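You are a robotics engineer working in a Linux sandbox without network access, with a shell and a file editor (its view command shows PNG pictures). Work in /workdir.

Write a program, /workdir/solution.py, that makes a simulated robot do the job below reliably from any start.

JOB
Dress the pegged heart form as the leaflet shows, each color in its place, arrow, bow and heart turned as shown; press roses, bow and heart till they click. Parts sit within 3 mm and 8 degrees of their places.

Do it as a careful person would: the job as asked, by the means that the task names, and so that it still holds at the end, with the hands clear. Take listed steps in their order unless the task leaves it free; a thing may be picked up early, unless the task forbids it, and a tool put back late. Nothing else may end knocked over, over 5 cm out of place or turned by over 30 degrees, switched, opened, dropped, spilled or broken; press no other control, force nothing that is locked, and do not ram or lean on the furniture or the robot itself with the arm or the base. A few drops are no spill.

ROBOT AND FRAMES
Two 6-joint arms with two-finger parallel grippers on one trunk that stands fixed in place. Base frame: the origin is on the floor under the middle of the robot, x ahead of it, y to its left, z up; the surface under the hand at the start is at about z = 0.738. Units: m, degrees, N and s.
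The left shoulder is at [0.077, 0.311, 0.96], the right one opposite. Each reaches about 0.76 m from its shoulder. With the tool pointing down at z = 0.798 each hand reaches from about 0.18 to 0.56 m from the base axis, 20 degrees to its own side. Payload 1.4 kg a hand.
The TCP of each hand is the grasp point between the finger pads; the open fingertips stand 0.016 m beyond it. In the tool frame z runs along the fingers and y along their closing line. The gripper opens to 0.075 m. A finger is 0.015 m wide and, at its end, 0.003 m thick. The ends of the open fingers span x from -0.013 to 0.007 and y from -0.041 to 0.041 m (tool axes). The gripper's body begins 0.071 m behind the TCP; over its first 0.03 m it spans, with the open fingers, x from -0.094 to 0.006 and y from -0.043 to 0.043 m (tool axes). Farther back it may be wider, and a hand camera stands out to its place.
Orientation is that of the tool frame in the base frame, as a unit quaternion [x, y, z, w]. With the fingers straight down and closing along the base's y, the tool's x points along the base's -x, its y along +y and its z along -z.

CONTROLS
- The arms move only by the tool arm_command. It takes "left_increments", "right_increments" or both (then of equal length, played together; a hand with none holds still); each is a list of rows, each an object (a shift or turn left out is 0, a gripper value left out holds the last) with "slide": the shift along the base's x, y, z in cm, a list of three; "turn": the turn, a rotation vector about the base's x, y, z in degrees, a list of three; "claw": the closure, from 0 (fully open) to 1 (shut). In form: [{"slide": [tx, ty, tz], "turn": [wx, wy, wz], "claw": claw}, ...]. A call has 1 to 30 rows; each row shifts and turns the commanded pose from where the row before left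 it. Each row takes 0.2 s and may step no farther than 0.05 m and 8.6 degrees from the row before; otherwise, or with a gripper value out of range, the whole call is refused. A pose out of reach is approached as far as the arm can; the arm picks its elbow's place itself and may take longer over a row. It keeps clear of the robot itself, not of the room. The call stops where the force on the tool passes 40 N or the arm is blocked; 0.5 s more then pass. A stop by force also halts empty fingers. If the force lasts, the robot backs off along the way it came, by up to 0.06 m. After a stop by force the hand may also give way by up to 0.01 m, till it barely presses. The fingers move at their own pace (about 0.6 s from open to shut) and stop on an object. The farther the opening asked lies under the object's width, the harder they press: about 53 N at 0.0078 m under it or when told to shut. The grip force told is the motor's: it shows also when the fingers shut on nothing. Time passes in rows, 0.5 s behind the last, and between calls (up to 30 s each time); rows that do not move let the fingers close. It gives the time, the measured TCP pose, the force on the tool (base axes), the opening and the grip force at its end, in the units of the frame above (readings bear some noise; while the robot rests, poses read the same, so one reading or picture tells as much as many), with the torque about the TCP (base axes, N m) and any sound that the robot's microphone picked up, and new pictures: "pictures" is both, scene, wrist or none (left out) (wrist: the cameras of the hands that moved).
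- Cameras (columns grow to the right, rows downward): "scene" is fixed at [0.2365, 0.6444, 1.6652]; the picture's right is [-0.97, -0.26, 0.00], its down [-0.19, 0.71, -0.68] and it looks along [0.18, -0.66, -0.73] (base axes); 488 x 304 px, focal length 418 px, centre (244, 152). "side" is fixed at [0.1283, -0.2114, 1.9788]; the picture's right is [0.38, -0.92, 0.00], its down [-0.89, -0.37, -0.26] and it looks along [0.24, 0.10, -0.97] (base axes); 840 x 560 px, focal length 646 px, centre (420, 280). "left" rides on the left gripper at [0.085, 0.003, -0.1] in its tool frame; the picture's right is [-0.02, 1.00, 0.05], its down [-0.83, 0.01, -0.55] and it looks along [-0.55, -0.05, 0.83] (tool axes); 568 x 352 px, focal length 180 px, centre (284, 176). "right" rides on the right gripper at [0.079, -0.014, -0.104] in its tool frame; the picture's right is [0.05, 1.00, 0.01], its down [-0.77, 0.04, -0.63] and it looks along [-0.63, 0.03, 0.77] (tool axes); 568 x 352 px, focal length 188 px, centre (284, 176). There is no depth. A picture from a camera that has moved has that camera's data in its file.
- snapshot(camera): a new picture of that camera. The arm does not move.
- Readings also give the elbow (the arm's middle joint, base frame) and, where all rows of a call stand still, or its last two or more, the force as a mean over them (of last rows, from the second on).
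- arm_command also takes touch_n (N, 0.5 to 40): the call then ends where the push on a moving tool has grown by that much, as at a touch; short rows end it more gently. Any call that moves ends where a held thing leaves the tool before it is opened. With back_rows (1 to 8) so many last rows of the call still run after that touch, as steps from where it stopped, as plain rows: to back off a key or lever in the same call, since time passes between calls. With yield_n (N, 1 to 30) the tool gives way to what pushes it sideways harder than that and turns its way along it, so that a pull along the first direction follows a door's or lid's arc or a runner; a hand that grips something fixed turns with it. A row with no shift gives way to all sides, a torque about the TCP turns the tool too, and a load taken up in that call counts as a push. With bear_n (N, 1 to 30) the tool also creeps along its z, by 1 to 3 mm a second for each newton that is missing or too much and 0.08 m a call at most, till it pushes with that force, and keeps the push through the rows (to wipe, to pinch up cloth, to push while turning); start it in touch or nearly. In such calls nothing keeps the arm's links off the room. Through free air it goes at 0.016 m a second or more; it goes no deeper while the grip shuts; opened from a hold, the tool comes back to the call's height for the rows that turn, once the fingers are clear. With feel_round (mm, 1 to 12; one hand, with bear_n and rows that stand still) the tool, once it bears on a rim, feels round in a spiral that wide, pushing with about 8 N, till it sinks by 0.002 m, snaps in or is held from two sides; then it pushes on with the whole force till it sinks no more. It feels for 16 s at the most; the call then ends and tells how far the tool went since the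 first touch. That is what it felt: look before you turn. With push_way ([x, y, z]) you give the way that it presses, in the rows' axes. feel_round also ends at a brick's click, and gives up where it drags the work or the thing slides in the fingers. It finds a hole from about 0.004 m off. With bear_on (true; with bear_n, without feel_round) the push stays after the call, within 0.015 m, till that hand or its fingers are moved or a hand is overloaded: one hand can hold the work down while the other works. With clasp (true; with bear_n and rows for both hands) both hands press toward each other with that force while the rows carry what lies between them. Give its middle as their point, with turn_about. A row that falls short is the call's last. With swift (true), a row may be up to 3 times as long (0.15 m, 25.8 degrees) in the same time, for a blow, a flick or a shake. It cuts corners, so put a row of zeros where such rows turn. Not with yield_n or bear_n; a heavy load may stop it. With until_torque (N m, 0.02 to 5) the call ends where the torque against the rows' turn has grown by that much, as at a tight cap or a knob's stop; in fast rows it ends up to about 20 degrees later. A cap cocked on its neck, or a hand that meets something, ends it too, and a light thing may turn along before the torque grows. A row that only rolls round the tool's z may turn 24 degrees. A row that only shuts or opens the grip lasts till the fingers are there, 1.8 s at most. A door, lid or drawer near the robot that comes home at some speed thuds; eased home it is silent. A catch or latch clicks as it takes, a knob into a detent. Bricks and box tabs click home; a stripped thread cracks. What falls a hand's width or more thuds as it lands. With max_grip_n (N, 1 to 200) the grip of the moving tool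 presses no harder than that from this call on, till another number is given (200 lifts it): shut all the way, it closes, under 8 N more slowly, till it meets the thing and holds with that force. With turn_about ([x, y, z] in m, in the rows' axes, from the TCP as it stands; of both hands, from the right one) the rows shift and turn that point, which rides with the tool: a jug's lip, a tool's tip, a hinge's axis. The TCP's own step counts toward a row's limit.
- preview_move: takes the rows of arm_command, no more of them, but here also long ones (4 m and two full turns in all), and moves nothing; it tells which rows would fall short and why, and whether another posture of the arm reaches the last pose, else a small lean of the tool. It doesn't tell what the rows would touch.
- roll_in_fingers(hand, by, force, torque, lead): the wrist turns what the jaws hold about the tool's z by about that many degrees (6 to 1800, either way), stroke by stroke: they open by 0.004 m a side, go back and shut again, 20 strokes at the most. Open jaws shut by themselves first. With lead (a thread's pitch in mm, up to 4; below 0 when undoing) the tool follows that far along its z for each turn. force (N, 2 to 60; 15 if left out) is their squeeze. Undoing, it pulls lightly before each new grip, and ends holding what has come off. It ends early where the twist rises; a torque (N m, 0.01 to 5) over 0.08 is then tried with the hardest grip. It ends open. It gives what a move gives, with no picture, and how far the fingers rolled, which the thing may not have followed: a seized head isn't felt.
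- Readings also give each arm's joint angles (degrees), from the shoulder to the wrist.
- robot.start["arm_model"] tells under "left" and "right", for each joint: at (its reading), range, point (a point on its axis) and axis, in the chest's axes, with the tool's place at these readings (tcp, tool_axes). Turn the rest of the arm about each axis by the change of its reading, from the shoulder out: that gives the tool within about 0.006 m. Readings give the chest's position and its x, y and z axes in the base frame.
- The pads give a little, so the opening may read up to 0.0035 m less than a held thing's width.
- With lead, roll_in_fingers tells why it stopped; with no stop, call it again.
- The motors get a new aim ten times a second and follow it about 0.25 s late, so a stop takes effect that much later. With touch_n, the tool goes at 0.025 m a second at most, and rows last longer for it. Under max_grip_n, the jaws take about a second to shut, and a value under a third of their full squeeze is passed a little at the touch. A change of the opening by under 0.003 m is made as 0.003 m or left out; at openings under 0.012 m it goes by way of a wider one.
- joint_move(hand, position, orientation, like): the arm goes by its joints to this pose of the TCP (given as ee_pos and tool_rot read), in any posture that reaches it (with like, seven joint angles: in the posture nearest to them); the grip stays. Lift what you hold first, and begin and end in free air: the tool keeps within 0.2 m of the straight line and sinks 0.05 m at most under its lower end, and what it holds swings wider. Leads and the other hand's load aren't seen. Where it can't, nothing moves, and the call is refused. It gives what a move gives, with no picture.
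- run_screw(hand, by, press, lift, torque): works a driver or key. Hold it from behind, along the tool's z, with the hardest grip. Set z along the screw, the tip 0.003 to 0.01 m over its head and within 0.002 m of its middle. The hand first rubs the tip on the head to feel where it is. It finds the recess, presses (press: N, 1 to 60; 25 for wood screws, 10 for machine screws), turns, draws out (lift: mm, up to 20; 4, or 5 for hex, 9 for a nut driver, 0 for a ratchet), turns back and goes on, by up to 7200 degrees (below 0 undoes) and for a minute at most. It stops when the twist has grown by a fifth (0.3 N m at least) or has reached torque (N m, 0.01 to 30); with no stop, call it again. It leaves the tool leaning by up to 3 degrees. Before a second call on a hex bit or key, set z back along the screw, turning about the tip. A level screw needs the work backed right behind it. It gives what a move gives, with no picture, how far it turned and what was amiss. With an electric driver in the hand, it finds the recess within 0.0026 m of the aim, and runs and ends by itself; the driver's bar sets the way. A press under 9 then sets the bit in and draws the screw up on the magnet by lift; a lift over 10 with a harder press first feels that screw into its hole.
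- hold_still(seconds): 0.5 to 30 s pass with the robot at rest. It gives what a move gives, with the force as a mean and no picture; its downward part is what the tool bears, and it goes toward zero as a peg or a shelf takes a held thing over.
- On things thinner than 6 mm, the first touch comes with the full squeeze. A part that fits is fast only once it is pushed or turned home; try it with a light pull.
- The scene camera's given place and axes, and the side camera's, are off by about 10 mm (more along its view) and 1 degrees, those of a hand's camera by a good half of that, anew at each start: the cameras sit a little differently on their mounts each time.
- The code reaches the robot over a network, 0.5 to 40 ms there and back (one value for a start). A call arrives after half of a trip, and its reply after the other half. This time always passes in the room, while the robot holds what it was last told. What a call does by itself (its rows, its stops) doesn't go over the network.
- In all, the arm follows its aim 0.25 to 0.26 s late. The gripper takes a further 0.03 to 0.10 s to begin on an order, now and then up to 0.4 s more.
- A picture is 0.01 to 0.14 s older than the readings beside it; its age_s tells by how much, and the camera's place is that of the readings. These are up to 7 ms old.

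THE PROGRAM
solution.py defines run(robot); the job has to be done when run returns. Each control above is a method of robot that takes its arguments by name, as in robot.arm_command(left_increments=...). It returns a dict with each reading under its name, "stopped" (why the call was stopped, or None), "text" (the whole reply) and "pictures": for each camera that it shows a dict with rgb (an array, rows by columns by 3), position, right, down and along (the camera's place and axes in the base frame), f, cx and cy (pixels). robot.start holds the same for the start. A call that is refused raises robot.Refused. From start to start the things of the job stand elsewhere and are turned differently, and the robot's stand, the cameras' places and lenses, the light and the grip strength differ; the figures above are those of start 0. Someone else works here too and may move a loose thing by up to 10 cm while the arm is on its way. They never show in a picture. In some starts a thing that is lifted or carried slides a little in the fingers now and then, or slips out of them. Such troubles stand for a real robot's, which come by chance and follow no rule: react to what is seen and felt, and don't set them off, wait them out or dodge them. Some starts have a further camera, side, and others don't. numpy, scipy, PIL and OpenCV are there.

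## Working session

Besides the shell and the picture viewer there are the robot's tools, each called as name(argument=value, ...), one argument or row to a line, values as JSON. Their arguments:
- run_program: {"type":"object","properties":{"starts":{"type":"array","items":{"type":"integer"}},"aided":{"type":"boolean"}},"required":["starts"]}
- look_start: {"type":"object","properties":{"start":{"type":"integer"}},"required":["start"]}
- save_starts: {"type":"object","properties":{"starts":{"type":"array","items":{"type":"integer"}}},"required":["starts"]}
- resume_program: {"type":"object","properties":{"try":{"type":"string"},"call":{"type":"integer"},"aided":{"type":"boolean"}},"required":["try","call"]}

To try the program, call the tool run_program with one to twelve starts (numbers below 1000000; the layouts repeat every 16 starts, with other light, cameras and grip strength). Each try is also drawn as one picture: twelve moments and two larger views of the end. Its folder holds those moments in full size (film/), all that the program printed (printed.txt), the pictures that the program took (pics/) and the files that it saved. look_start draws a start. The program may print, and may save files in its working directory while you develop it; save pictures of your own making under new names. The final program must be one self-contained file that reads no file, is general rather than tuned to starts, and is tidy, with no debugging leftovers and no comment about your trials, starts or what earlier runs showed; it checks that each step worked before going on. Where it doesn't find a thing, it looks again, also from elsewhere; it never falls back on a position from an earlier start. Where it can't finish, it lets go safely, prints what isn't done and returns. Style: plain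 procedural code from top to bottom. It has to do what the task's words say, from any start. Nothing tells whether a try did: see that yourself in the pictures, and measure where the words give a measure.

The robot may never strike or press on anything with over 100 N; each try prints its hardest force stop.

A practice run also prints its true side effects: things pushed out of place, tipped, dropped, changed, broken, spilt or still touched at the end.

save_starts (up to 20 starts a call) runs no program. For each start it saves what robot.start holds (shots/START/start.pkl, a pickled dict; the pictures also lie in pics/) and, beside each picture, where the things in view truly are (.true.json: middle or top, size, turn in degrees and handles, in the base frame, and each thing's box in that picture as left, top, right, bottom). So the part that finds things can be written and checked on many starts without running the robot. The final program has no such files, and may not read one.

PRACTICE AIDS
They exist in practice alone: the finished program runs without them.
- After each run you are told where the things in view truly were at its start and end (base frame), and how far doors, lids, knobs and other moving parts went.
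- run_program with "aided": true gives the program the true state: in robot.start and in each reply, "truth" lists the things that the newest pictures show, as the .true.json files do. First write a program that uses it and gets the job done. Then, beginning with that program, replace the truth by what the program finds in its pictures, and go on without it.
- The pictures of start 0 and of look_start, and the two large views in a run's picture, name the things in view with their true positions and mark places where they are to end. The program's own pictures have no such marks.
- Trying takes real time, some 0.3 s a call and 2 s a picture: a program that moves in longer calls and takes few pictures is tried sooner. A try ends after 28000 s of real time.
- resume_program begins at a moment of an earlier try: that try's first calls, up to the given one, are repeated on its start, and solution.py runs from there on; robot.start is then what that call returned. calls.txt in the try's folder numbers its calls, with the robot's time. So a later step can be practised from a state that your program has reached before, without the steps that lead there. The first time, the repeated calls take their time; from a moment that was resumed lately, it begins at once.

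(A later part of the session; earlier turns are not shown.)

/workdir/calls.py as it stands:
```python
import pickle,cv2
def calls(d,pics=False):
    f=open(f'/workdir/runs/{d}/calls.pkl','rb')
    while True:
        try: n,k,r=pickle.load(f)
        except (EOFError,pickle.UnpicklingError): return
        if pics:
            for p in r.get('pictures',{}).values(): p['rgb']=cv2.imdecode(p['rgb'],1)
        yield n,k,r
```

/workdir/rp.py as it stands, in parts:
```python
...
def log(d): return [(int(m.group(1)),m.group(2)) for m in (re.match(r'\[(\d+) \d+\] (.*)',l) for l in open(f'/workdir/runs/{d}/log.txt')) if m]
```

```bash
cd /workdir && cat src/15_shapes* src/25_space* src/60_plan*
```

```text
# ---------------------------------------------------------------- the kit

# The form's frame lies in its top face, with y from the tip to the lobes. Leaves (x, y, slant) and pegs
# run anticlockwise from the tip.
RIGHT_LEAVES = np.array([[20.1, -100.6, -31.3], [60.3, -60.4, -59.2], [99.9, -19.5, -29.6], [125.2, 28.2, -26.5],
                         [117.4, 79.4, 43.6], [77.2, 112.1, 58.0], [25.5, 109.5, -52.4]])
LEAVES = np.vstack([RIGHT_LEAVES, RIGHT_LEAVES[::-1] * [-1, 1, -1]])
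RIGHT_PEGS = np.array([[0, -120.6], [40.2, -80.4], [80.4, -40.2], [119.3, 1.1], [131.2, 55.3], [103.6, 103.5],
                       [50.8, 120.8], [0, 98.4]])
PEGS = np.vstack([RIGHT_PEGS, RIGHT_PEGS[6:0:-1] * [-1, 1]])
PEG_RADIUS, PEG_TOP, FORM_HEIGHT = 2.5, 9.2, 20
LOBE_CENTRE, LOBE_RADIUS, HALF_BAND = np.array([54.9, 43.4]), 77.1, 22.0


def band_line(offset, sweep=115, length=0.98):
    """Points and outward normals along the form's band, that far outside its middle line."""
    angles = np.linspace(-45, sweep, 16) * DEG
    normals = np.c_[np.cos(angles), np.sin(angles)]
    points = LOBE_CENTRE + normals * (LOBE_RADIUS + offset)
    run = np.linspace(0.05, length, 14)[:, None] * (LOBE_CENTRE[0] + LOBE_RADIUS * normals[0, 0])
    points, normals = np.vstack([points, points[0] - run]), np.vstack([normals, normals[0] + 0 * run])
    return np.vstack([points, points * [-1, 1]]), np.vstack([normals, normals * [-1, 1]])


def form_edges():
    """The edges in the form's top face: for each kind its map's name, points and outward normals."""
    t = np.linspace(-0.75, 0.75, 6)
    points, normals = [], []
    for (x, y, slant), side in itertools.product(LEAVES, (1, -1)):
        turn = spin(2, slant * DEG)[:2, :2]
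        points.append(np.c_[16.5 * t, side * 7 * (1 - t * t)] @ turn.T + [x, y])
        normals.append(unit(np.c_[14 * t / 16.5, side + 0 * t]) @ turn.T)
    outer, inner = band_line(HALF_BAND), band_line(-HALF_BAND, 125, 0.85)
    return [("green", layers(np.vstack(points), 0), layers(np.vstack(normals), 0)),
            ("warm", layers(np.vstack([outer[0], inner[0]]), 0), layers(np.vstack([outer[1], -inner[1]]), 0))]


FORM_EDGES, BAND = form_edges(), layers(band_line(HALF_BAND)[0], 0, -FORM_HEIGHT)

# A part's frame lies in its bottom face, at its hole; the arrow's lies under its peg, with x toward the head.
# Its shape is a list of convex pieces, each with the name of the map in which it stands out.
HEART_LOBE = np.array([[6, -15.3], [21.9, 0.3], [24.8, 6.4], [25.5, 9.7], [25.2, 13.1], [24, 16.3], [22, 19.2],
                       [19.2, 21.4], [16, 22.7], [12.5, 22.9], [9.2, 22.1], [6.2, 20.5], [3.8, 18.4], [2, 15.8],
                       [0, 9.7], [0, -15.3]])
BOW_LOOP = np.array([[9.9, 5.3], [28.3, 6.6], [32.6, 2.7], [34.4, -11.7], [29.2, -18.2], [7.8, -4.8]])
BOW_TAIL = np.array([[9.1, -7.5], [25.1, -39.9], [16.7, -36.5], [13.2, -44.5], [2.1, -11.4]])
FEATHER = np.array([[-156.4, 0], [-168.3, 19.4], [-139.7, 19.4], [-127.8, 8.2], [-127.8, 0]])
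SHAFT = np.linspace(-127.8, 132.2, 9)
ARROW_TOP, ARROW_HOLES = 11.7, np.array([[116.0, 0], [-116.0, 0]])
BLOOM_WIDTH, BLOOM_HEIGHT = 44, 27
MIDDLES = {"rose": BLOOM_HEIGHT, "heart": 7.5, "bow": 9}
ROSE_TILTS = {0: 0.0, 30: 0.25, 62: 0.15, 98: 0.25, 148: 0.15, 180: 0.15}    # how a rose may lie, each with a penalty
SHAPES = {
    "rose": [("dark green", turned((11.5, 0), (11.5, 14.1))),
             ("pale", turned((11.5, 14.1), (22.5, 27), (17.6, 33), (7, 38)))],
    "heart": [("red", layers(outline, 0, 15))
              for outline in (HEART_LOBE, HEART_LOBE * [-1, 1], [[6, -15.3], [-6, -15.3], [0, -22.9], [0, 0]])],
    "bow": [("teal", turned((8.6, 0), (10.5, 12), (9.9, 17), (7, 21.5)))]
    + [("teal", layers(BOW_LOOP * [side, 1], 0.4, 16.8)) for side in (1, -1)]
    + [("teal", layers(BOW_TAIL[corners] * [side, 1], 1.8, 2.6))
       for side in (1, -1) for corners in ([0, 1, 2, 4], [0, 2, 3, 4])],
    "arrow": [("pale", layers([[a, 8.2], [b, 8.2], [a, -8.2], [b, -8.2]], ARROW_TOP)) for a, b in zip(SHAFT, SHAFT[1:])]
    + [("pale", layers(outline, ARROW_TOP))
       for outline in (FEATHER, FEATHER * [1, -1], [[132.2, 20.2], [132.2, -20.2], [168.2, 0]])]
    + [("dark", layers(circle(2.8, hole), ARROW_TOP + 0.01)) for hole in ARROW_HOLES]}
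MATERIALS = {"red rose": "red", "pink rose": "pale", "cream rose": "pale",
             "heart": "red", "bow": "teal", "arrow": "pale"}

# The room that a part takes, as round-ended bars: the two ends, the radius, bottom and top.
BULK = {"rose": [((0, 0), (0, 0), 12, 0, 38), ((0, 0), (0, 0), 18, 16, 36), ((0, 0), (0, 0), 22.5, 22, 33)],
        "heart": [((-12, 10), (12, 10), 13.5, 0, 15), ((0, -11), (0, 0), 12, 0, 15)],
        "bow": [((-22, -5), (22, -5), 13, 0, 17), ((0, 0), (0, 0), 10.5, 0, 22), ((-13, -32), (13, -32), 12, 0, 2.5)],
        "arrow": [((-160, 0), (160, 0), 8.2, 0, 12), ((-152, 0), (-143, 0), 22, 0, 12), ((142, 0), (142, 0), 21, 0, 12),
                  ((0, 0), (0, 0), 2.5, 0, 21)],
        "form": [(a, b, HALF_BAND, -FORM_HEIGHT, 0) for a, b in zip(PEGS, np.roll(PEGS, 1, 0))]
        + [(peg, peg, PEG_RADIUS, 0, PEG_TOP) for peg in PEGS]}

TABLE_HEIGHT, BOARD_THICKNESS = 0.738, 8.7 * MM    # the first is only a guess to begin the measuring with
LEAFLET_WIDTH, LEAFLET_HEIGHT, LEAFLET_LEAN = 0.4, 0.3, 25 * DEG

# The leaflet's steps: which part goes where in the form's frame (x, y, z in mm, turn).
ARROW_RUN, ARROW_MIDDLE = PEGS[4] - PEGS[12], (PEGS[4] + PEGS[12]) / 2
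STEPS = [(colour + " rose", (*PEGS[peg], 0, 0))
         for colour, pegs in (("red", (3, 11, 0)), ("cream", (5, 9, 1, 13)), ("pink", (6, 8, 2, 10))) for peg in pegs]
STEPS += [("arrow", (*ARROW_MIDDLE, 0, np.arctan2(ARROW_RUN[1], ARROW_RUN[0]))), ("bow", (*PEGS[7], 0, 0)),
          ("heart", (*ARROW_MIDDLE, ARROW_TOP, 0))]


# ---------------------------------------------------------------- keeping clear

def tool_turn(yaw, tilt=0.0, bank=0.0):
    """The hand pointing down and facing the yaw, with its fingers tilted ahead and banked sideways."""
    return spin(2, yaw) @ spin(0, bank) @ spin(1, -tilt) @ DOWN


def bearing(arm, point):
    return np.arctan2(point[1] - arm["base"][1], point[0] - arm["base"][0])


def block(pose, half_sizes, radius=0.0):
    """An obstacle: a box, widened by a radius along its x and y."""
    return np.r_[inv(pose)[:3].ravel(), half_sizes, radius]


def blocks_of(kind, pose, scale):
    blocks = []
    for a, b, radius, bottom, top in BULK[kind]:
        run, size = np.subtract(b, a), scale * MM
        middle = frame(np.r_[a + run / 2, (bottom + top) / 2] * size, spin(2, np.arctan2(run[1], run[0])))
        blocks.append(block(pose @ middle, np.array([norm(run), 0, top - bottom]) * size / 2, radius * size))
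    return blocks


def gaps_to(blocks, balls):
    """For each block, its distance from the nearest ball (x, y, z, radius)."""
    blocks = np.asarray(blocks)
    local = blocks[:, :12].reshape(-1, 3, 4) @ np.c_[balls[:, :3], np.ones(len(balls))].T
    x, y, z = (np.abs(local) - blocks[:, 12:15, None]).transpose(1, 0, 2)
    flat = np.hypot(x.clip(0), y.clip(0)) + np.maximum(x, y).clip(None, 0) - blocks[:, 15:]
    return (np.hypot(flat.clip(0), z.clip(0)) + np.maximum(flat, z).clip(None, 0) - balls[:, 3]).min(1)


def finger_balls():
    z = np.array([16, 8, 0, -8, -16, -26, -36, -46, -56, -70])
    thick = np.interp(-z, [-16, 6, 16, 51, 56], [3, 5, 7, 22, 24])
    back = np.interp(-z, [-16, 31, 46, 56], [-8, -45, -66, -94])
    corners = [(8 + 0 * z, 0 * z), (8 + 0 * z, thick), (back, 0 * z), (back, thick), (4 + back / 2, thick)]
    return np.vstack([np.c_[x, y, z, 0 * z] for x, y in corners]) * MM


FINGER = finger_balls()
PALM = np.array([[x, y, -91, 20] for x in (-16, -46, -76) for y in (-36, 0, 36)]
                + [[-44, 0, -130, 32], [-44, 0, -166, 45], [20, 0, -112, 12], [45, 0, -108, 12]]
                + [[x, side * y, z, radius] for side in (1, -1)
                   for x, y, z, radius in ((-88, 50, -74, 10), (68, 8, -104, 15), (86, 9, -124, 12))]) * MM


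def hand_balls(pose, width):
    finger = FINGER + [0, width / 2, 0, 0]
    hand = np.vstack([finger, finger * [1, -1, 1, 1], PALM])
    return np.c_[carry(pose, hand[:, :3]), hand[:, 3]]


def arm_balls(arm, joints, width):
    """The hand and its arm as balls."""
    _, shoulder, elbow, wrist = chain(arm, joints)[1][:4]
    limbs = np.vstack([np.linspace(shoulder, elbow, 5)[3:], np.linspace(elbow, wrist, 5)[1:]])
    return np.vstack([hand_balls(true_pose(arm, joints), width), np.c_[limbs, [0.05] * 5 + [0.07]]])


def part_balls(kind, pose, scale):
    """Points on a part's surface."""
    points = np.vstack([layers(circle(radius, centre, 8), bottom, top) for a, b, radius, bottom, top in BULK[kind]
                        for centre in np.linspace(a, b, 1 + int(norm(np.subtract(a, b)) / 20))])
    return np.c_[carry(pose, points * scale * MM), np.zeros(len(points))]


def other_arm(world, arm):
    return world["arms"]["left" if arm["name"] == "right" else "right"]


def part_blocks(world, parts):
    return [bulk for part in parts for bulk in blocks_of(part["kind"], part["pose"], world["scale"])]


TABLE_BLOCK, PLATE_BLOCK = 0, 1


def obstacles(world, arm, apart_from=()):
    """All that an arm has to keep clear of, beginning with the table, the robot's plate and its mast."""
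    other = other_arm(world, arm)
    blocks = [block(frame([0, 0, world["table"] - 0.5]), [2, 2, 0.5]),
              block(frame(arm["chest"] - 0.13 * UP), [PLATE_FRONT + 6 * MM, 0.441, 0.042]),
              block(frame(arm["chest"]), [0, 0, 1], 0.04)] + world["furniture"]
    blocks += [block(frame(each["base"] - [0, 0, 0.03]), [0, 0, 0.08], 0.05) for each in (arm, other)]
    if not any(thing is other for thing in apart_from):
        balls = arm_balls(other, other["joints"], other["width"])[2 * len(FINGER):]
        blocks += [block(frame(ball[:3]), [0, 0, ball[3]], ball[3]) for ball in balls]
        blocks.append(block(other["pose"] @ frame([-0.02, 0, -0.028]), [0.03, 0.055, 0.044]))
    if "scale" in world:
        blocks += blocks_of("form", world["form"], world["scale"])
    parts = [part for part in world["parts"] if not any(part is thing for thing in (arm["load"], *apart_from))]
    return np.array(blocks + part_blocks(world, parts))


def clearance(world, arm, blocks, joints, width):
    balls = arm_balls(arm, joints, width)
    if arm["load"]:
        pose = true_pose(arm, joints) @ arm["grip"]
        balls = np.vstack([balls, part_balls(arm["load"]["kind"], pose, world["scale"])])
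    return gaps_to(blocks, balls).min()


def stance_path(arm, stances):
    """Joint readings, a row apart, along straight lines between stances."""
    path = []
    for a, b in zip(stances, stances[1:]):
        rows = max(np.hypot((b[0] - a[0]) * (max(a[1], b[1]) + 0.05), norm(b[1:3] - a[1:3])) / 0.04,
                   (abs(b[0] - a[0] + b[5] - a[5]) + norm(b[3:5] - a[3:5])) / (7.5 * DEG))
        for share in np.linspace(0, 1, int(np.ceil(rows)) + 1)[1:]:
            stance = a + (b - a) * share
            stance[1] = min(stance[1], np.sqrt(max(0.5155 ** 2 - stance[2] ** 2, 0)))
            path.append(joints_of(stance))
    return path


def travel(world, arm, goal, width=None, rest=1, **options):
    """Takes the hand through free air to a pose: directly, or else up, across and down."""
    reset_aim(arm)
    blocks, span = obstacles(world, arm), max(arm["width"], width or 0)
    ends = [stance_of(arm, chain(arm, joints)[0]) for joints in (arm["joints"], readings_for(arm, goal))]
    heights = [pose[2, 3] - world["table"] for pose in (arm["pose"], goal)]
    best = None
    for height, reach in ((0, 1), (0.14, 1), (0.19, 1), (0.19, 0.3), (0.25, 0.25), (0.32, 0.22)):
        above = [end + np.eye(6)[2] * max(height - now, 0) for end, now in zip(ends, heights)]
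        drawn_in = [np.r_[end[0], min(end[1], reach), end[2:]] for end in above]
        across = stance_path(arm, [above[0], drawn_in[0], drawn_in[1], above[1]])
        path = stance_path(arm, [ends[0], above[0]]) + across + stance_path(arm, [above[1], ends[1]])
        checks = [joints_of(above[0])] + across
        checks += [(a + b) / 2 for a, b in zip(checks, checks[1:])]
        room = min(clearance(world, arm, blocks, joints, span) for joints in checks)
        if best is None or room > best[0] + 2 * MM:
            best = room, path
        if room > 0.022:
            break
    if best[0] < 0:
        raise RuntimeError("the arm's way is not free")
    path = [arm["joints"]] + best[1]
    if len(path) > 1:
        path.insert(-1, 0.3 * path[-2] + 0.7 * path[-1])
        path.insert(1, 0.6 * path[0] + 0.4 * path[1])
    follow(arm, path[1:] or path, rest, width=width, **options)


def park(world, arm):
    point = arm["base"] + [0.19, 0.2 * arm["side"], 0.03]
    if norm(arm["pose"][:3, 3] - point) > 0.04:
        travel(world, arm, frame(point, tool_turn(bearing(arm, point))), rest=0)


# ---------------------------------------------------------------- choosing grasps

# Ways to grip the flat parts: the point between the fingers (mm), the fingertips' height, the hand's heading
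# in the part's frame, the part's width there, and a cost.
GRIPS = {"heart": [((0, 0), 4, 0, 45, 5), ((-6.2, 3.3), 4, 44.4, 44, 0), ((6.2, 3.3), 4, -44.4, 44, 0),
                   ((0, 9), 4, 90, 51, 0.8)],
         "bow": [((0, 0), 6.5, 0, 21, 0), ((0, 0), 6.5, 15, 21, 0.4), ((0, 0), 6.5, -15, 21, 0.4),
                 ((24.7, -3.5), 6, -32, 20, 2.5), ((-24.7, -3.5), 6, 32, 20, 2.5)],
         "arrow": [((x, 0), 3.5, 0, 16.4, 0) for x in (0, 25, -25, 45, -45, 65, -65)],
         "form": [((a + b) / 2, -15, np.arctan2(*(b - a)[::-1]) / DEG, 2 * HALF_BAND, 0)
                  for a, b in zip(PEGS[[1, 2, 3, 4, 9, 10, 11, 12]], PEGS[[2, 3, 4, 5, 10, 11, 12, 13]])]}
# Banked sideways, the hand reaches farther.
BANKS = {"form": (0,), "heart": (0,), "bow": (0, 15, -15, 20, -20), "arrow": (0, 9, -9)}


def yaws_at(arm, point):
    """The ways that the hand can face over a point."""
    return (np.round(bearing(arm, point) / (15 * DEG)) + np.arange(-7, 8)) * 15 * DEG


def grasps(world, arm, kind, pose):
    """Tool poses that hold a part which lies so, each with the part's width there and a cost."""
    size = world["scale"] * MM
    if kind != "rose":
        for ((x, y), tip, yaw, width, cost), back, tilt, bank in itertools.product(
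                GRIPS[kind], (0, 180), np.arange(-20, 46, 5) * DEG, np.array(BANKS[kind]) * DEG):
            height = tip * MM + 7 * MM * abs(np.sin(tilt)) + width * size / 2 * abs(bank)
            turn, untilted = tool_turn((yaw + back) * DEG, tilt, bank), tool_turn((yaw + back) * DEG, 0, bank)
            tool = pose @ frame([x * size, y * size, height] - untilted[:, 2] * 15 * MM * np.cos(tilt), turn)
            yield tool, width * size, cost + ((tilt / DEG - 5) / 30) ** 2 + abs(bank / DEG) / 1.5
        return
    point = carry(pose, UP * BLOOM_HEIGHT * size)
    ground = part_balls("rose", pose, world["scale"])[:, 2].min()
    facings = [(yaw, BLOOM_WIDTH, 0) for yaw in yaws_at(arm, point)]
    if np.sin(lean(pose)) > 0.2:    # a lying rose can be righted only if it lies along the fingers
        along = np.arctan2(pose[1, 2], pose[0, 2])
        facings = [(yaw, 58, 8) for yaw, _, _ in facings] + [(along + turn, BLOOM_WIDTH, 0) for turn in (0, np.pi)]
    for (yaw, width, cost), tilt in itertools.product(facings, [-45, -38, *range(-30, 46, 5), 48]):
        tool = frame(point + [np.clip(PLATE_FRONT + 0.02 - point[0], 0, 4 * MM), 0, 0], tool_turn(yaw, tilt * DEG))
        sunk = ground + 4 * MM - carry(tool, FINGER[:, :3])[:, 2].min()
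        back = max(sunk / np.cos(tilt * DEG), 6 * MM if tilt > 40 else 0)
        yield tool @ frame([0, 0, -back]), width * size, cost


def opening_for(width):
    return min(width + 12 * MM, OPENING)


def best_opening(world, arm, part, tool, width):
    """The opening that leaves the fingers the most room, both inside and outside."""
    blocks, joints = obstacles(world, arm, (part, *world["arms"].values())), readings_for(arm, tool)

    def crowding(opening):
        gaps = np.r_[(opening - width) / 2, gaps_to(blocks, arm_balls(arm, joints, opening)[:2 * len(FINGER)])]
        return np.exp(-gaps / (4 * MM)).sum() + 2 * opening
    return min(np.linspace(opening_for(width), OPENING, 12), key=crowding)


def withdrawn(tool, height):
    """The tool pose lifted, and if it is close to the robot's base plate, also moved away from that."""
    return frame([height * (tool[0, 3] < PLATE_FRONT + 0.035), 0, height]) @ tool


def awkwardness(arm, blocks, tool, width):
    """The cost of coming down to a tool pose; infinite where the arm can't."""
    joints = readings_for(arm, tool)
    room = np.minimum(joints - LOWEST, HIGHEST - joints) - np.array([2, 2, 2, 4, 4, 4]) * DEG
    if room.min() < 0:
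        return np.inf
    balls = arm_balls(arm, joints, opening_for(width))
    gaps = gaps_to(blocks, balls)
    near, lifts = blocks[gaps < 0.06], [(withdrawn(tool, height) - tool)[:, 3] for height in (0.012, 0.025, 0.04)]
    # The robot itself keeps the hand off its plate, as if the fingers were wide open.
    wide = hand_balls(chain(arm, joints)[0], OPENING)
    gaps[PLATE_BLOCK] = min(gaps[PLATE_BLOCK], gaps_to([blocks[PLATE_BLOCK]], wide)[0] - 1.5 * MM)
    if gaps.min() < 1 * MM or min(gaps_to(near, balls + lift).min() for lift in lifts) < 1 * MM:
        return np.inf
    failures = sum(np.exp(-norm(between(tool, pose) / np.repeat([0.04, 20 * DEG], 3)) ** 2) for pose in arm["failures"])
    # A stretched elbow counts most, as the arm then can't be steered finely.
    return (3 * np.exp(-gaps / (4 * MM)).sum() + 2 * failures + np.exp(-room / (10 * DEG)) @ [1, 1, 12, 1, 1, 1]
            + 0.3 * (joints[5] / (90 * DEG)) ** 2 + (joints[4] / (40 * DEG)) ** 2)


def holds(world, arm, part, pose):
    """The ways for an arm to pick up a part that lies so, cheapest first: cost, tool pose, width."""
    blocks, best = obstacles(world, arm, (part, *world["arms"].values())), {}
    for index, (tool, width, cost) in enumerate(grasps(world, arm, part["kind"], pose)):
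        cost += awkwardness(arm, blocks, tool, width)
        key = tuple(np.round(pose[:3, 2] @ tool[:3, :3] * 20)) if part["kind"] == "rose" else index
        if cost < best.get(key, (np.inf,))[0]:
            best[key] = cost, tool, width
    return sorted(best.values(), key=lambda hold: hold[0])


def setting(arm, blocks, kind, grip, width, target):
    """The best way to bring a held part to a target: the cost, and the part's pose, which for a rose may be turned."""
    targets = [target]
    if kind == "rose":
        ahead = heading(target @ inv(grip)) + np.pi
        targets = [nudged(target, np.r_[0, 0, 0, 0, 0, yaw - ahead]) for yaw in yaws_at(arm, target[:3, 3])]
    return min(((awkwardness(arm, blocks, each @ inv(grip), width), each) for each in targets), key=lambda way: way[0])


def slant_of(grip):
    """The hand's tilt at which a rose that it holds so is upright."""
    return np.arctan2(-grip[0, 2], -grip[2, 2])


def grip_on(kind, tool, pose):
    """How a part that lies so will sit in the fingers; a flat one turns its sides square to them."""
    grip = inv(tool) @ pose
    if kind in ("rose", "bow"):
        return grip
    pivot, turn = 10 * MM * UP, rotation_of(np.cross(grip[:3, 2], unit(grip[:3, 2] * [1, 0, 1])))
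    return frame(pivot, turn) @ frame(-pivot) @ grip


def handicap(world, arm, kind, grip):
    """The cost of seating a part that is held so: the camera has to see a rose's socket under the bloom and both holes
    of the arrow, and a bow stays level only between level fingers."""
    if kind == "rose":
        slant = slant_of(grip) / DEG
        if not 3 < slant < 50:
            return np.inf
        return ((slant - 22) / (18 if slant > 22 else 10)) ** 2 + max(slant - 38, 0) / 4
    if kind == "arrow":
        _, down, along = carry(inv(arm["mount"]) @ grip, layers(ARROW_HOLES, ARROW_TOP) * world["scale"] * MM).T
        margin = arm["field"] - np.abs(np.arctan2(down, along)).max()
        return ((grip[0, 3] + 0.045) / 0.04) ** 2 + 8 * ramp(margin, 9 * DEG, 0) ** 2
    return 40 * abs(grip[1, 2])


def direct_move(world, part, pose, target):
    """The best way for one arm to take a part from a pose to its place, or None."""
    moves = []
    for arm in world["arms"].values() if lean(pose) < 15 * DEG else ():
        blocks = obstacles(world, arm, (part, *world["arms"].values()))
        for cost, tool, width in holds(world, arm, part, pose):
            grip = grip_on(part["kind"], tool, pose)
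            cost += handicap(world, arm, part["kind"], grip)
            if cost < min([move["cost"] for move in moves], default=np.inf):
                extra, goal = setting(arm, blocks, part["kind"], grip, width, target)
                if extra < np.inf:
                    moves.append(dict(cost=cost + extra, arm=arm, part=part, hold=inv(pose) @ tool, width=width,
                                      goal=goal))
    return min(moves, key=lambda move: move["cost"], default=None)


def free_spots(world, part):
    """Level poses on the board or the table with room round them for this part, in random order."""
    kind, chance = part["kind"], world["chance"]
    blocks = np.delete(obstacles(world, world["arms"]["left"], (part, *world["arms"].values())), TABLE_BLOCK, 0)
    low, high = world["board outline"].min(0) - 0.12, world["board outline"].max(0) + 0.12
    for point in layers(chance.uniform(low, high, (12000, 2)), 0):
        pose = frame(point + ground_height(world, point) * UP, spin(2, chance.uniform(0, 2 * np.pi)))
        balls = part_balls(kind, pose, world["scale"])
        rim = cv2.convexHull(np.float32(balls[:, :2]))[:, 0]
        on_board = depth_in(world["board outline"], point) > (0.035 if kind == "rose" else 0.05)
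        beside = all(depth_in(world["board outline"], corner) < -0.012 for corner in rim)
        on_table = all(depth_in(world["table outline"], corner) > 0.05 for corner in rim)
        if (on_board or beside) and on_table and gaps_to(blocks, balls).min() > 0.022:
            yield pose


def laying(world, arm, blocks, part, grip, width, spot):
    """The best way to set a held part down at a spot: the cost, its pose when let go, and that in which it will lie.

    A rose is set upright, one that is upset turned far enough to tip onto its side, or else it is laid as it lay."""
    if part["kind"] != "rose":
        return awkwardness(arm, blocks, spot @ inv(grip), width), spot, spot
    upset, slant = lean(part["pose"]) > 115 * DEG, slant_of(grip)
    pose = resting(world, "rose", spot[:3, 3], (spot @ part["pose"])[:3, :3])
    ways = [(awkwardness(arm, blocks, raised(pose, 2 * MM) @ inv(grip), width) + 12, pose, pose)]
    tilts = np.sign(slant) * (np.array([48, 42, 36, 30]) * DEG if upset else abs(slant) - np.array([0, 6]) * DEG)
    for tilt, turn in itertools.product(tilts, np.arange(-100, 101, 25) * DEG):
        pose = resting(world, "rose", spot[:3, 3], tool_turn(bearing(arm, spot[:3, 3]) + turn, tilt) @ grip[:3, :3])
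        if lean(pose) < (103 if upset else 12) * DEG:
            cost = awkwardness(arm, blocks, raised(pose, 2 * MM) @ inv(grip), width)
            cost += (lean(pose) / (80 * DEG)) ** 6 if upset else lean(pose) / (4 * DEG)
            tipped = spin(2, np.arctan2(pose[1, 2], pose[0, 2])) @ spin(1, 62 * DEG)
            ways.append((cost, pose, resting(world, "rose", spot[:3, 3], tipped) if upset else spot))
    return min(ways, key=lambda way: way[0])


def onward_cost(world, part, pose, target):
    """How hard it will be to go on with a part that lies so."""
    if lean(pose) > 15 * DEG:
        return min([cost + (slant_of(inv(tool) @ pose) / (30 * DEG)) ** 2 for arm in world["arms"].values()
                    for cost, tool, _ in holds(world, arm, part, pose)], default=np.inf)
    move = direct_move(world, part, pose, target)
    if move:
        return move["cost"]
    off = between(pose, target)
    return 30 + 30 * norm(off[:3]) + 10 * abs(off[5]) * (part["kind"] != "rose")


def relay_move(world, part, target):
    """The best way to put a part down where it can be taken better, or None."""
    pose, takings, moves = part["pose"], [], []
    for arm in world["arms"].values():
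        blocks = obstacles(world, arm, (part, *world["arms"].values()))
        takings += [(cost, arm, blocks, tool, width) for cost, tool, width in holds(world, arm, part, pose)[:25]]
    for spot in itertools.islice(free_spots(world, part), 250 if takings else 0):
        best = dict(cost=np.inf)
        for cost, arm, blocks, tool, width in sorted(takings, key=lambda taking: taking[0]):
            if cost + 1 < best["cost"] and norm((spot[:3, 3] - arm["base"])[:2]) < 0.66:
                extra, goal, rest = laying(world, arm, blocks, part, grip_on(part["kind"], tool, pose), width, spot)
                if cost + extra < best["cost"]:
                    best = dict(cost=cost + extra, arm=arm, part=part, hold=inv(pose) @ tool, width=width,
                                goal=goal, rest=rest)
        least = min([move["cost"] for move in moves], default=np.inf)
        if best["cost"] < np.inf:
            best["cost"] += 2 * norm(spot[:3, 3] - part["pose"][:3, 3])
            best["cost"] += onward_cost(world, part, best["rest"], target) if best["cost"] < least else 0
            moves.append(best)
        if len(moves) > max(20, 4 * least):
            break
    return min([move for move in moves if move["cost"] < np.inf], key=lambda move: move["cost"], default=None)


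def place_of(world, spot):
    return frame(np.array(spot[:3]) * world["scale"] * MM, spin(2, spot[3]))


def hardship(world):
    """The cost of the place on the form that is hardest to reach."""
    costs = []
    for name, spot in STEPS:
        kind, target = name.split()[-1], world["form"] @ place_of(world, spot)
        costs.append(min([cost + handicap(world, arm, kind, inv(tool) @ target) for arm in world["arms"].values()
                          for cost, tool, _ in holds(world, arm, dict(kind=kind), target)], default=100))
    return max(costs)


def form_slide(world):
    """The best way to slide the form a little, where its places are hard to reach: arm, tool pose, shift; or None."""
    present, moves = hardship(world), []
    things = world["furniture"] + part_blocks(world, world["parts"])
    for shift in layers(circle(0.03, count=8), 0) if present > 6 else ():
        after = dict(world, form=frame(shift) @ world["form"])
        room = gaps_to(things, part_balls("form", after["form"], world["scale"])).min()
        if room > 0.012 and (cost := hardship(after)) < present - 1:
            for arm in world["arms"].values():
                blocks = obstacles(after, arm, world["arms"].values())
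                moves += [(3 * cost + extra + awkwardness(arm, blocks, frame(shift) @ tool, width), arm, tool, shift)
                          for extra, tool, width in holds(world, arm, dict(kind="form"), world["form"])]
    best = min(moves, key=lambda move: move[0], default=[np.inf])
    return best[1:] if best[0] < np.inf else None
```

```bash
cd /workdir && cat q73.py && ls runs | tail -40 && cat build.py ed.py lg.sh
```

```text
from rp import *
what=sys.argv[1];N=int(sys.argv[2])
for p in sorted(sum([glob.glob(f'/workdir/runs/{x}_start*') for x in sys.argv[3:]],[])):
    d=p.split('/')[-1];on=False;s='';n=0
    for i,t in log(d):
        f=lambda:[float(x) for x in re.findall(r'-?\d+\.?\d*',t)]
        if t.startswith('====='):
            on=t.startswith('===== '+what);n=0
            if on: s+=' |'+re.search(r'tilt\S+',t).group()[4:]+t[t.find(' w'):t.rfind(' =')]
        elif on and n<N:
            if t.startswith('dab'): x=f();s+=f' ({x[2]:.1f},{x[3]:.1f}){x[4]:.1f}/{x[5]:.0f}';n+=1
            if t.startswith('pressed'): x=f();s+=f' P{x[0]:.0f}:{x[4]-5.5 if len(x)>4 else 0:.0f}'+'!'*('True' in t)
    print(d[9:],s)
026_start1
026_start10
026_start13
026_start3
027_start11
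027_start12
027_start14
027_start15
027_start8
027_start9
029_start160
029_start162
029_start164
029_start165
029_start167
029_start168
030_start321
030_start323
030_start324
030_start326
030_start328
030_start329
030_start330
030_start331
030_start332
030_start333
030_start334
030_start335
031_start1601
031_start1603
031_start1606
031_start1607
031_start1608
031_start1610
031_start1611
031_start1612
031_start1613
031_start1614
031_start1615
031_start334
import glob,sys
def source(extra=(),debug=True):
    s='\n\n'.join(open(f).read().strip('\n')+'\n' for f in sorted(glob.glob('/workdir/src/*.py'))+list(extra))
    return s if debug else ''.join(l for l in s.splitlines(True) if not l.rstrip().endswith('#D'))
if __name__=='__main__':
    open('/workdir/lib.py','w').write(source()+'\nLOG=[]\ndef note(*a): LOG.append([round(float(x),2) if isinstance(x,(float,np.floating)) else x for x in a])\ndef shot(*a,**k): pass\n')
    if sys.argv[1:]!=['lib']: open('/workdir/solution.py','w').write(source(sys.argv[1:],bool(sys.argv[1:])).rstrip()+'\n')
import glob
def F(f): return glob.glob(f'/workdir/src/{f}*')[0] if f[0].isdigit() else '/workdir/'+f
def sub(f,a,b,new):
    f=F(f);s=open(f).read();i=s.index(a);j=s.index(b,i+1) if b else len(s);open(f,'w').write(s[:i]+new+s[j:])
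def rep(f,a,b):
    f=F(f);s=open(f).read();assert s.count(a)==1,(f,a,s.count(a));open(f,'w').write(s.replace(a,b))
# lg.sh dir lo hi [pattern] [width]
grep -v "reply: \['stops so far: [0-9]*, the hardest at [0-9]* N'\]" /workdir/runs/$1/log.txt | awk -F'[][ ]' -v a=$2 -v b=$3 '$2>=a && $2<=b' | grep -E "${4:-.}" | sed -e "s/the \(left\|right\) tool went since the first touch://" -e "s/'stops so far: [0-9]*, the hardest at [0-9]* N', //" -e 's/stopped in row [0-9]* (\(left\|right\) hand): //' -e 's/; the commanded pose.*//' -e 's/  */ /g' | cut -c1-${5:-150}
```

```bash
cd /workdir && python3 q73.py heart 7 029 030 031 | cut -c1-230; echo; python3 q73.py bow 6 029 030 031 | cut -c1-200
```

```text
160  |-0>-0 w42 x-6 bank0 (-2.7,-0.3)-8.5/2 P12:-10!
162  |5>5 w44 x-6 bank0 (-3.1,0.1)-8.5/1 P12:-10!
164  |-10>-10 w41 x-6 bank0 (-2.4,-0.1)-8.0/3 P19:-11!
165  |5>5 w43 x6 bank0 (-1.7,-0.7)-7.4/0 P19:-12!
167  |5>5 w45 x-6 bank0 (-2.0,-0.3)-3.0/3 (-0.8,-0.2)-9.4/1 P12:-12!
168  |25>25 w45 x-6 bank0 (-0.6,0.7)-3.0/2 (-3.8,-1.6)-3.4/3 (0.7,0.7)-4.6/2 (-1.4,-1.4)-5.1/3 (-1.0,-1.1)-5.0/2 (-1.4,-1.4)-4.5/2 (-1.7,-1.0)-4.6/4
321  |5>5 w46 x-6 bank0 (-2.6,-0.2)-9.0/2 P19:-13!
323  |-15>-15 w46 x0 bank0 |-0>0 w45 x-6 bank-0 (-2.2,-1.0)-9.2/2 P19:-12!
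324  |-10>-10 w41 x-6 bank0 (-3.5,0.6)-2.7/5 (-0.5,1.1)-3.1/6 (-2.5,-0.1)-9.1/2 P12:-10!
326  |10>10 w47 x-7 bank0 (-2.1,-1.1)-9.2/1 P12:-12!
328  |25>25 w45 x-6 bank0 (-0.9,0.1)-2.7/2 (-0.6,0.3)-2.8/2 (-0.3,0.5)-2.8/3 (-0.6,-1.5)-7.0/1 P12:-12!
329  |-0>-0 w43 x-6 bank0 (-2.4,0.2)-8.7/4 P12:-10!
330  |-0>-0 w42 x-6 bank0 (-1.8,0.7)-1.7/7 (1.2,1.5)-1.7/8 (-0.2,-0.1)-1.6/8 (-0.3,0.1)-1.5/7 (-3.6,-0.7)-8.1/4 P19:-10!
331  |5>5 w44 x-6 bank0 (-1.8,-0.5)-4.2/4 P12:-5 (-2.4,0.1)-5.1/4 P12:-4 (-1.6,0.4)-5.2/4 (-1.0,0.6)-5.2/6 (1.9,0.1)-4.8/6 (1.6,-0.0)-4.7/6 (-1.9,-1.0)-11.0/3
332  |10>10 w42 x-6 bank0 (-2.4,-0.0)-4.2/4 P12:-5 (2.0,1.0)-4.5/5 (-2.9,1.6)-4.9/7 (0.8,1.1)-5.0/8 (1.0,0.8)-5.2/10 (0.8,0.3)-5.1/8 (-1.6,0.6)-5.1/8
333  |-0>-0 w42 x-6 bank0 (-0.7,-0.6)-1.2/10 (4.3,-0.8)-1.3/12 (2.7,-1.2)-1.4/10 (0.0,-1.1)-1.4/13 (0.7,0.6)-1.9/13 (0.9,0.6)-1.9/13 (-1.5,-1.4)-2.3/14
334 
335  |5>5 w44 x-6 bank0 |5>5 w44 x6 bank0 (-2.6,-0.9)-8.7/2 P12:-12!
1601  |5>5 w46 x-7 bank0 (-2.7,-0.3)-9.2/0 P12:-12!
1603 
1606  |10>10 w47 x-7 bank0 (-0.2,0.6)-4.5/3 P38:-16 (-3.0,-0.2)-6.0/3 P12:-5 (-3.1,-0.2)-6.3/2 (-1.7,0.4)-6.4/5 (-0.2,0.9)-5.3/5 (-0.2,0.7)-5.4/4 (-0.4,-1.2)-5.5/4
1607  |5>5 w45 x-6 bank0 (-0.8,0.9)-2.4/3 (1.0,1.1)-2.6/4 (0.9,0.9)-2.9/5 (-2.0,-1.3)-2.8/4 (1.4,-1.1)-3.1/4 (0.3,-1.1)-3.0/3 (-3.2,-0.2)-9.5/2
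1608  |25>25 w45 x-6 bank0 (-0.7,-0.9)-4.2/3 P38:-30 (0.4,-1.6)-8.3/1 P38:-30 (0.7,-1.7)-10.6/2 P38:-29 (3.3,0.7)-8.8/2 P38:-27 (4.9,1.4)-7.8/1 (1.0,-1.2)-9.2/0 (-4.1,-1.3)-13.4/1 |20>20 w45 x-6 bank0 (-1.2,-0.7)-3.4/2 P38:-21 (1.
1610  |-0>-0 w42 x-6 bank0 (-2.7,-0.3)-8.2/1 P12:-10!
1611  |10>10 w44 x-6 bank0 (-1.3,-0.8)-2.9/5 (-1.3,0.2)-2.9/4 (2.1,1.3)-3.0/4 (-1.1,-0.1)-10.2/2 P19:-12!
1612  |10>10 w42 x-6 bank0 (-2.3,0.3)-4.7/5 P12:-5 (-1.1,0.0)-5.4/6 P12:-4 (-0.2,0.2)-5.8/8 (-0.6,1.3)-5.7/9 (1.1,1.0)-5.7/8 (1.2,-0.2)-6.0/8 (-0.6,-1.0)-11.6/3
1613  |-0>-0 w42 x-6 bank0 (0.8,0.2)-2.2/6 (0.6,-1.4)-2.2/8 (1.2,-1.1)-2.4/9 (0.8,-0.3)-2.7/8 (-0.1,-0.3)-2.7/8 (-2.7,-1.3)-3.0/10 (-0.5,-1.6)-3.0/7
1614  |-0>-0 w42 x-6 bank0 (-0.9,0.5)-3.7/4 P12:-4 (-0.2,0.6)-3.7/5 (-2.3,-1.2)-10.3/2 P12:-9!
1615  |5>5 w44 x6 bank0 (-2.2,-0.6)-8.9/2 P12:-11!
334 

160  |15>15 w20 x0 bank0 (-1.3,-0.4)-7.7/2 P12:-9!
162  |15>15 w21 x-0 bank0 (0.4,0.4)1.0/4 (-1.3,1.1)-5.8/2 P19:-11!
164  |20>20 w20 x-0 bank0 (-1.6,-0.4)-7.7/2 P12:-10!
165  |20>20 w20 x-0 bank0 (-0.8,-0.5)-6.5/1 P12:-12!
167  |20>20 w21 x-0 bank0 (1.1,0.4)-1.1/3 (-0.6,0.2)-1.4/3 (1.6,-0.5)-1.5/4 (1.5,-0.8)-2.0/9 (-1.5,-1.5)-10.1/3 P12:-13!
168  |23>23 w21 x1 bank20 |37>37 w21 x-1 bank-20 |30>30 w21 x-0 bank-0 (-1.9,0.8)-3.8/1 P12:-10!
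321  |25>25 w22 x0 bank0 (1.4,0.2)-1.0/3 (-1.2,-0.2)-9.6/3 P12:-13!
323  |10>10 w21 x0 bank0 (-0.6,-0.8)-8.8/1 P12:-13!
324  |20>20 w20 x0 bank0 (1.7,0.6)0.1/5 (1.0,0.3)0.1/6 (-2.0,-0.0)0.1/5 (0.8,1.2)-0.2/5 (-1.6,0.5)-0.1/6 (1.4,1.3)-0.5/5
326  |40>40 w22 x0 bank0 (-1.7,-0.1)-2.2/4 (-0.3,0.3)-2.8/4 (-1.0,-1.1)-11.3/3 P12:-14!
328  |23>23 w21 x1 bank20 |23>23 w21 x1 bank20 |28>28 w21 x-1 bank-20 |30>30 w21 x0 bank-0 (-1.8,1.2)-7.6/1 P19:-12!
329  |10>10 w21 x-0 bank0 (-1.3,0.8)-7.9/2 P12:-10!
330  |10>10 w20 x-0 bank0 (-1.3,-0.1)-8.6/1 P19:-12!
331  |35>35 w21 x-0 bank0 |15>15 w21 x-0 bank-0 (0.0,-0.2)-0.7/4 (-1.6,-1.3)-2.2/4 (-0.4,-1.3)-2.1/5 (-0.0,-1.4)-1.9/5 (3.8,-0.1)-1.1/4 (2.6,-0.5)-1.3/4
332  |10>10 w20 x-0 bank0 (-1.5,0.0)-8.1/2 P19:-14!
333  |10>10 w20 x0 bank0 (-1.3,-0.1)-6.8/1 P19:-12!
334 
335  |20>20 w21 x0 bank0 (2.2,0.5)-1.9/3 (-2.1,-0.6)-3.6/4 P12:-4 (-1.4,-0.4)-7.2/1 P12:-12!
1601  |25>25 w22 x0 bank0 (-2.5,-0.1)-7.2/1 P12:-12!
1603 
1606  |40>40 w22 x-0 bank0 (-0.5,1.9)-3.7/8 P38:-17 (-3.6,-2.5)-1.9/4 (0.8,-1.3)-1.9/4 (-0.9,-0.4)-4.2/8 P12:-5 (-1.3,-1.4)-2.4/1 P12:-5 (-1.4,-1.2)-4.1/6 |35>35 w22 x-0 bank0 (-0.6,-1.8)-0.0/4 (-0.0,
1607  |20>20 w21 x-0 bank0 (-1.3,0.2)-6.4/1 P12:-13!
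1608  |23>23 w21 x1 bank20 |23>23 w21 x1 bank20 |25>25 w21 x-0 bank-0 (0.4,-0.6)1.6/4 (0.2,-0.2)1.2/3 (-0.9,1.3)-0.4/4 (-0.1,1.0)0.8/4 (-2.7,1.2)-3.4/2 P12:-11!
1610  |10>10 w20 x-0 bank0 (-1.5,0.0)-7.2/1 P12:-13!
1611  |35>35 w21 x-0 bank0 |30>30 w21 x0 bank-0 (2.1,0.8)-0.4/3 (0.3,0.3)-0.5/3 (-1.6,-1.4)-0.5/4 (-2.2,-1.8)-2.0/6 (-0.4,-1.3)-1.3/3 (3.3,-0.4)-1.2/5
1612  |10>10 w20 x-0 bank0 (2.9,-0.6)-0.9/6 (0.6,0.4)-1.1/6 (-1.8,0.6)-7.4/1 P12:-11!
1613  |10>10 w20 x0 bank0 (-0.8,-0.1)-7.9/1 P12:-10!
1614  |15>15 w20 x0 bank0 (-1.2,-0.5)-8.5/2 P19:-12!
1615  |20>20 w21 x0 bank0 (-1.2,-1.3)-1.5/5 (-1.2,-1.1)-8.2/0 P12:-13!
334 
```

```bash
cd /workdir && cat > q75.py <<'E'
from rp import *
for p in sorted(sum([glob.glob(f'/workdir/runs/{x}_start*') for x in sys.argv[1:]],[])):
    d=p.split('/')[-1];s='';cur='';n=0;bad=False
    def flush():
        if bad: print(d,cur,s[:260])
    for i,t in log(d):
        f=lambda:[float(x) for x in re.findall(r'-?\d+\.?\d*',t)]
        if t.startswith('====='):
            flush();cur=t[6:18];s='';bad=False;n=0
        elif t.startswith('dab'): s+='.'
        elif t.startswith('pressed'):
            x=f();s+=f' P{x[0]:.0f}'+'!'*('True' in t)
            bad|=('True' not in t) and x[0]>12
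        elif t.startswith('felt'): s+=' F'+('!' if f()[-1]>0 else '')
        elif t.startswith('LOWERED'): s+=' L'
        elif t.startswith('MISHAP'): s+=' '+t[:50]
    flush()
E
python3 q75.py 026 027 029 030 031
```

```text
027_start15 red rose [39 .......... P38...... F L. P12!
030_start333 cream rose [ ... P12.. P12. P12. P38.. P38.
031_start1603 red rose [60 ................ F L............................ P38 F L........................................ F L.................................................... F L MISHAP the red rose does not go home
031_start1603 red rose [60 ............... P12. P12 F L............................ F L...................... P38. P12............ P38. P38. P38. P12.. F L............................... P38.
031_start1606 bow [ 62.24  . P38... P12. P12.... P12.. P12.. P12... P12 F L MISHAP stopped in row 3 (right hand): the force on
031_start1606 heart [ 40.1 . P38. P12.............. F L. P12!
031_start1608 heart [ 46.1 . P38. P38. P38. P38... P38. P38... P38. P38... P38. F L. P38. P38.. P38. P38.. P38..................... F L P38. P38. P38. P38. P38................................... P12. F L. P38. P38. P12................................................. P12 F L MISHAP the 
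031_start1608 heart [ 45.6 . P38. P12.. P12!
```

```bash
cd /workdir && grep -h -B3 "before" runs/031_start1608/log.txt | grep grip | cut -c1-220 | tail -12; cat > q76.py <<'E'
from rp import *
rows=[]
for p in sorted(sum([glob.glob(f'/workdir/runs/{x}_start*') for x in sys.argv[1:]],[])):
    d=p.split('/')[-1];cur='';n=0;last=None
    for i,t in log(d):
        if t.startswith('====='): cur=t[6:16];n=0
        elif t.startswith('grip'):
            m=re.match(r'grip \[.*?\] (\S+) \[.*?\] (\S+) slide (\S+)',t);last=tuple(map(float,m.groups()))
        elif t.startswith('before'):
            a,s,sl=last;kind='rose' if 'ros' in cur else 'flat'
            clear=a+s>.55 and (a+2*s>1.5 if kind=='rose' else s>.33)
            rows.append(clear)
            if not clear: print(d,i,cur,n,last)
            n+=1
print(len(rows),sum(rows))
E
python3 q76.py 029 030 031
```

```text
[242 499] grip [-0.8   0.08 -0.6 ] 1.1206 [-0.49  0.19  0.46  0.    0.03  0.  ] 0.4805 slide 0.2077 0.0439 
[258 532] grip [-0.4  -1.42 -0.77] 1.424 [ 1.37  0.1  -1.22  0.   -0.13  0.  ] 0.679 slide 0.8463 0.0437 
[279 573] grip [ 0.21 -0.39  0.16] 1.2131 [-0.4   0.29  0.64  0.    0.05  0.  ] 0.6494 slide 0.425 0.0428 
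[300 613] grip [0.03 0.77 0.  ] 1.3749 [ 0.46 -0.08 -0.16 -0.   -0.05  0.  ] 0.725 slide 0.1019 0.0443 
[329 668] grip [ 0.25 -0.62  0.18] 1.2293 [-0.36  0.12  0.37  0.    0.03  0.  ] 0.7013 slide 0.1402 0.0441 
[354 716] grip [-0.    0.24 -0.  ] 0.947 [-0.01 -0.   -0.04 -0.    0.04 -0.02] 1.0 slide 0.0697 0.0151 
[412 892] grip [-0.59 -0.69 -0.43] 0.7179 [ 3.08 -0.73 -2.14 -0.    1.06 -1.47] 0.4773 slide 1.3841 0.0202 
[435 937] grip [0. 0. 0.] 0.936 [-1.86  0.14  1.07  0.    0.23  0.21] 0.9677 slide 0.3704 0.0449 
[514 1076] grip [ 0.56 -0.62  0.46] 0.9423 [-1.24 -0.22 -1.04 -0.    0.01 -1.46] 0.05 slide 1.8956 0.0449 
[585 1212] grip [ 0.53 -0.07  0.45] 0.9485 [-0.14 -1.01 -0.14  0.    0.   -3.6 ] 0.0909 slide 2.1772 0.0449 
[663 1366] grip [0.57 0.24 0.5 ] 0.9614 [ 1.38  2.26  4.51  0.   -0.61  2.02] 0.46 slide 5.876 0.0449 
[807 1645] grip [ 0.01 -0.41 -0.  ] 0.9265 [-1.15  0.16  0.78  0.    0.05 -0.04] 0.9672 slide 0.3694 0.0449 
030_start328 262 cream rose 0 (0.866, 0.2921, 0.2467)
030_start330 524 pink rose  0 (0.288, 0.6024, 0.1196)
030_start333 482 pink rose  0 (0.3651, 0.5294, 0.0685)
031_start1608 514 heart [ 46 1 (0.9423, 0.05, 1.8956)
031_start1608 585 heart [ 46 2 (0.9485, 0.0909, 2.1772)
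436 431
```

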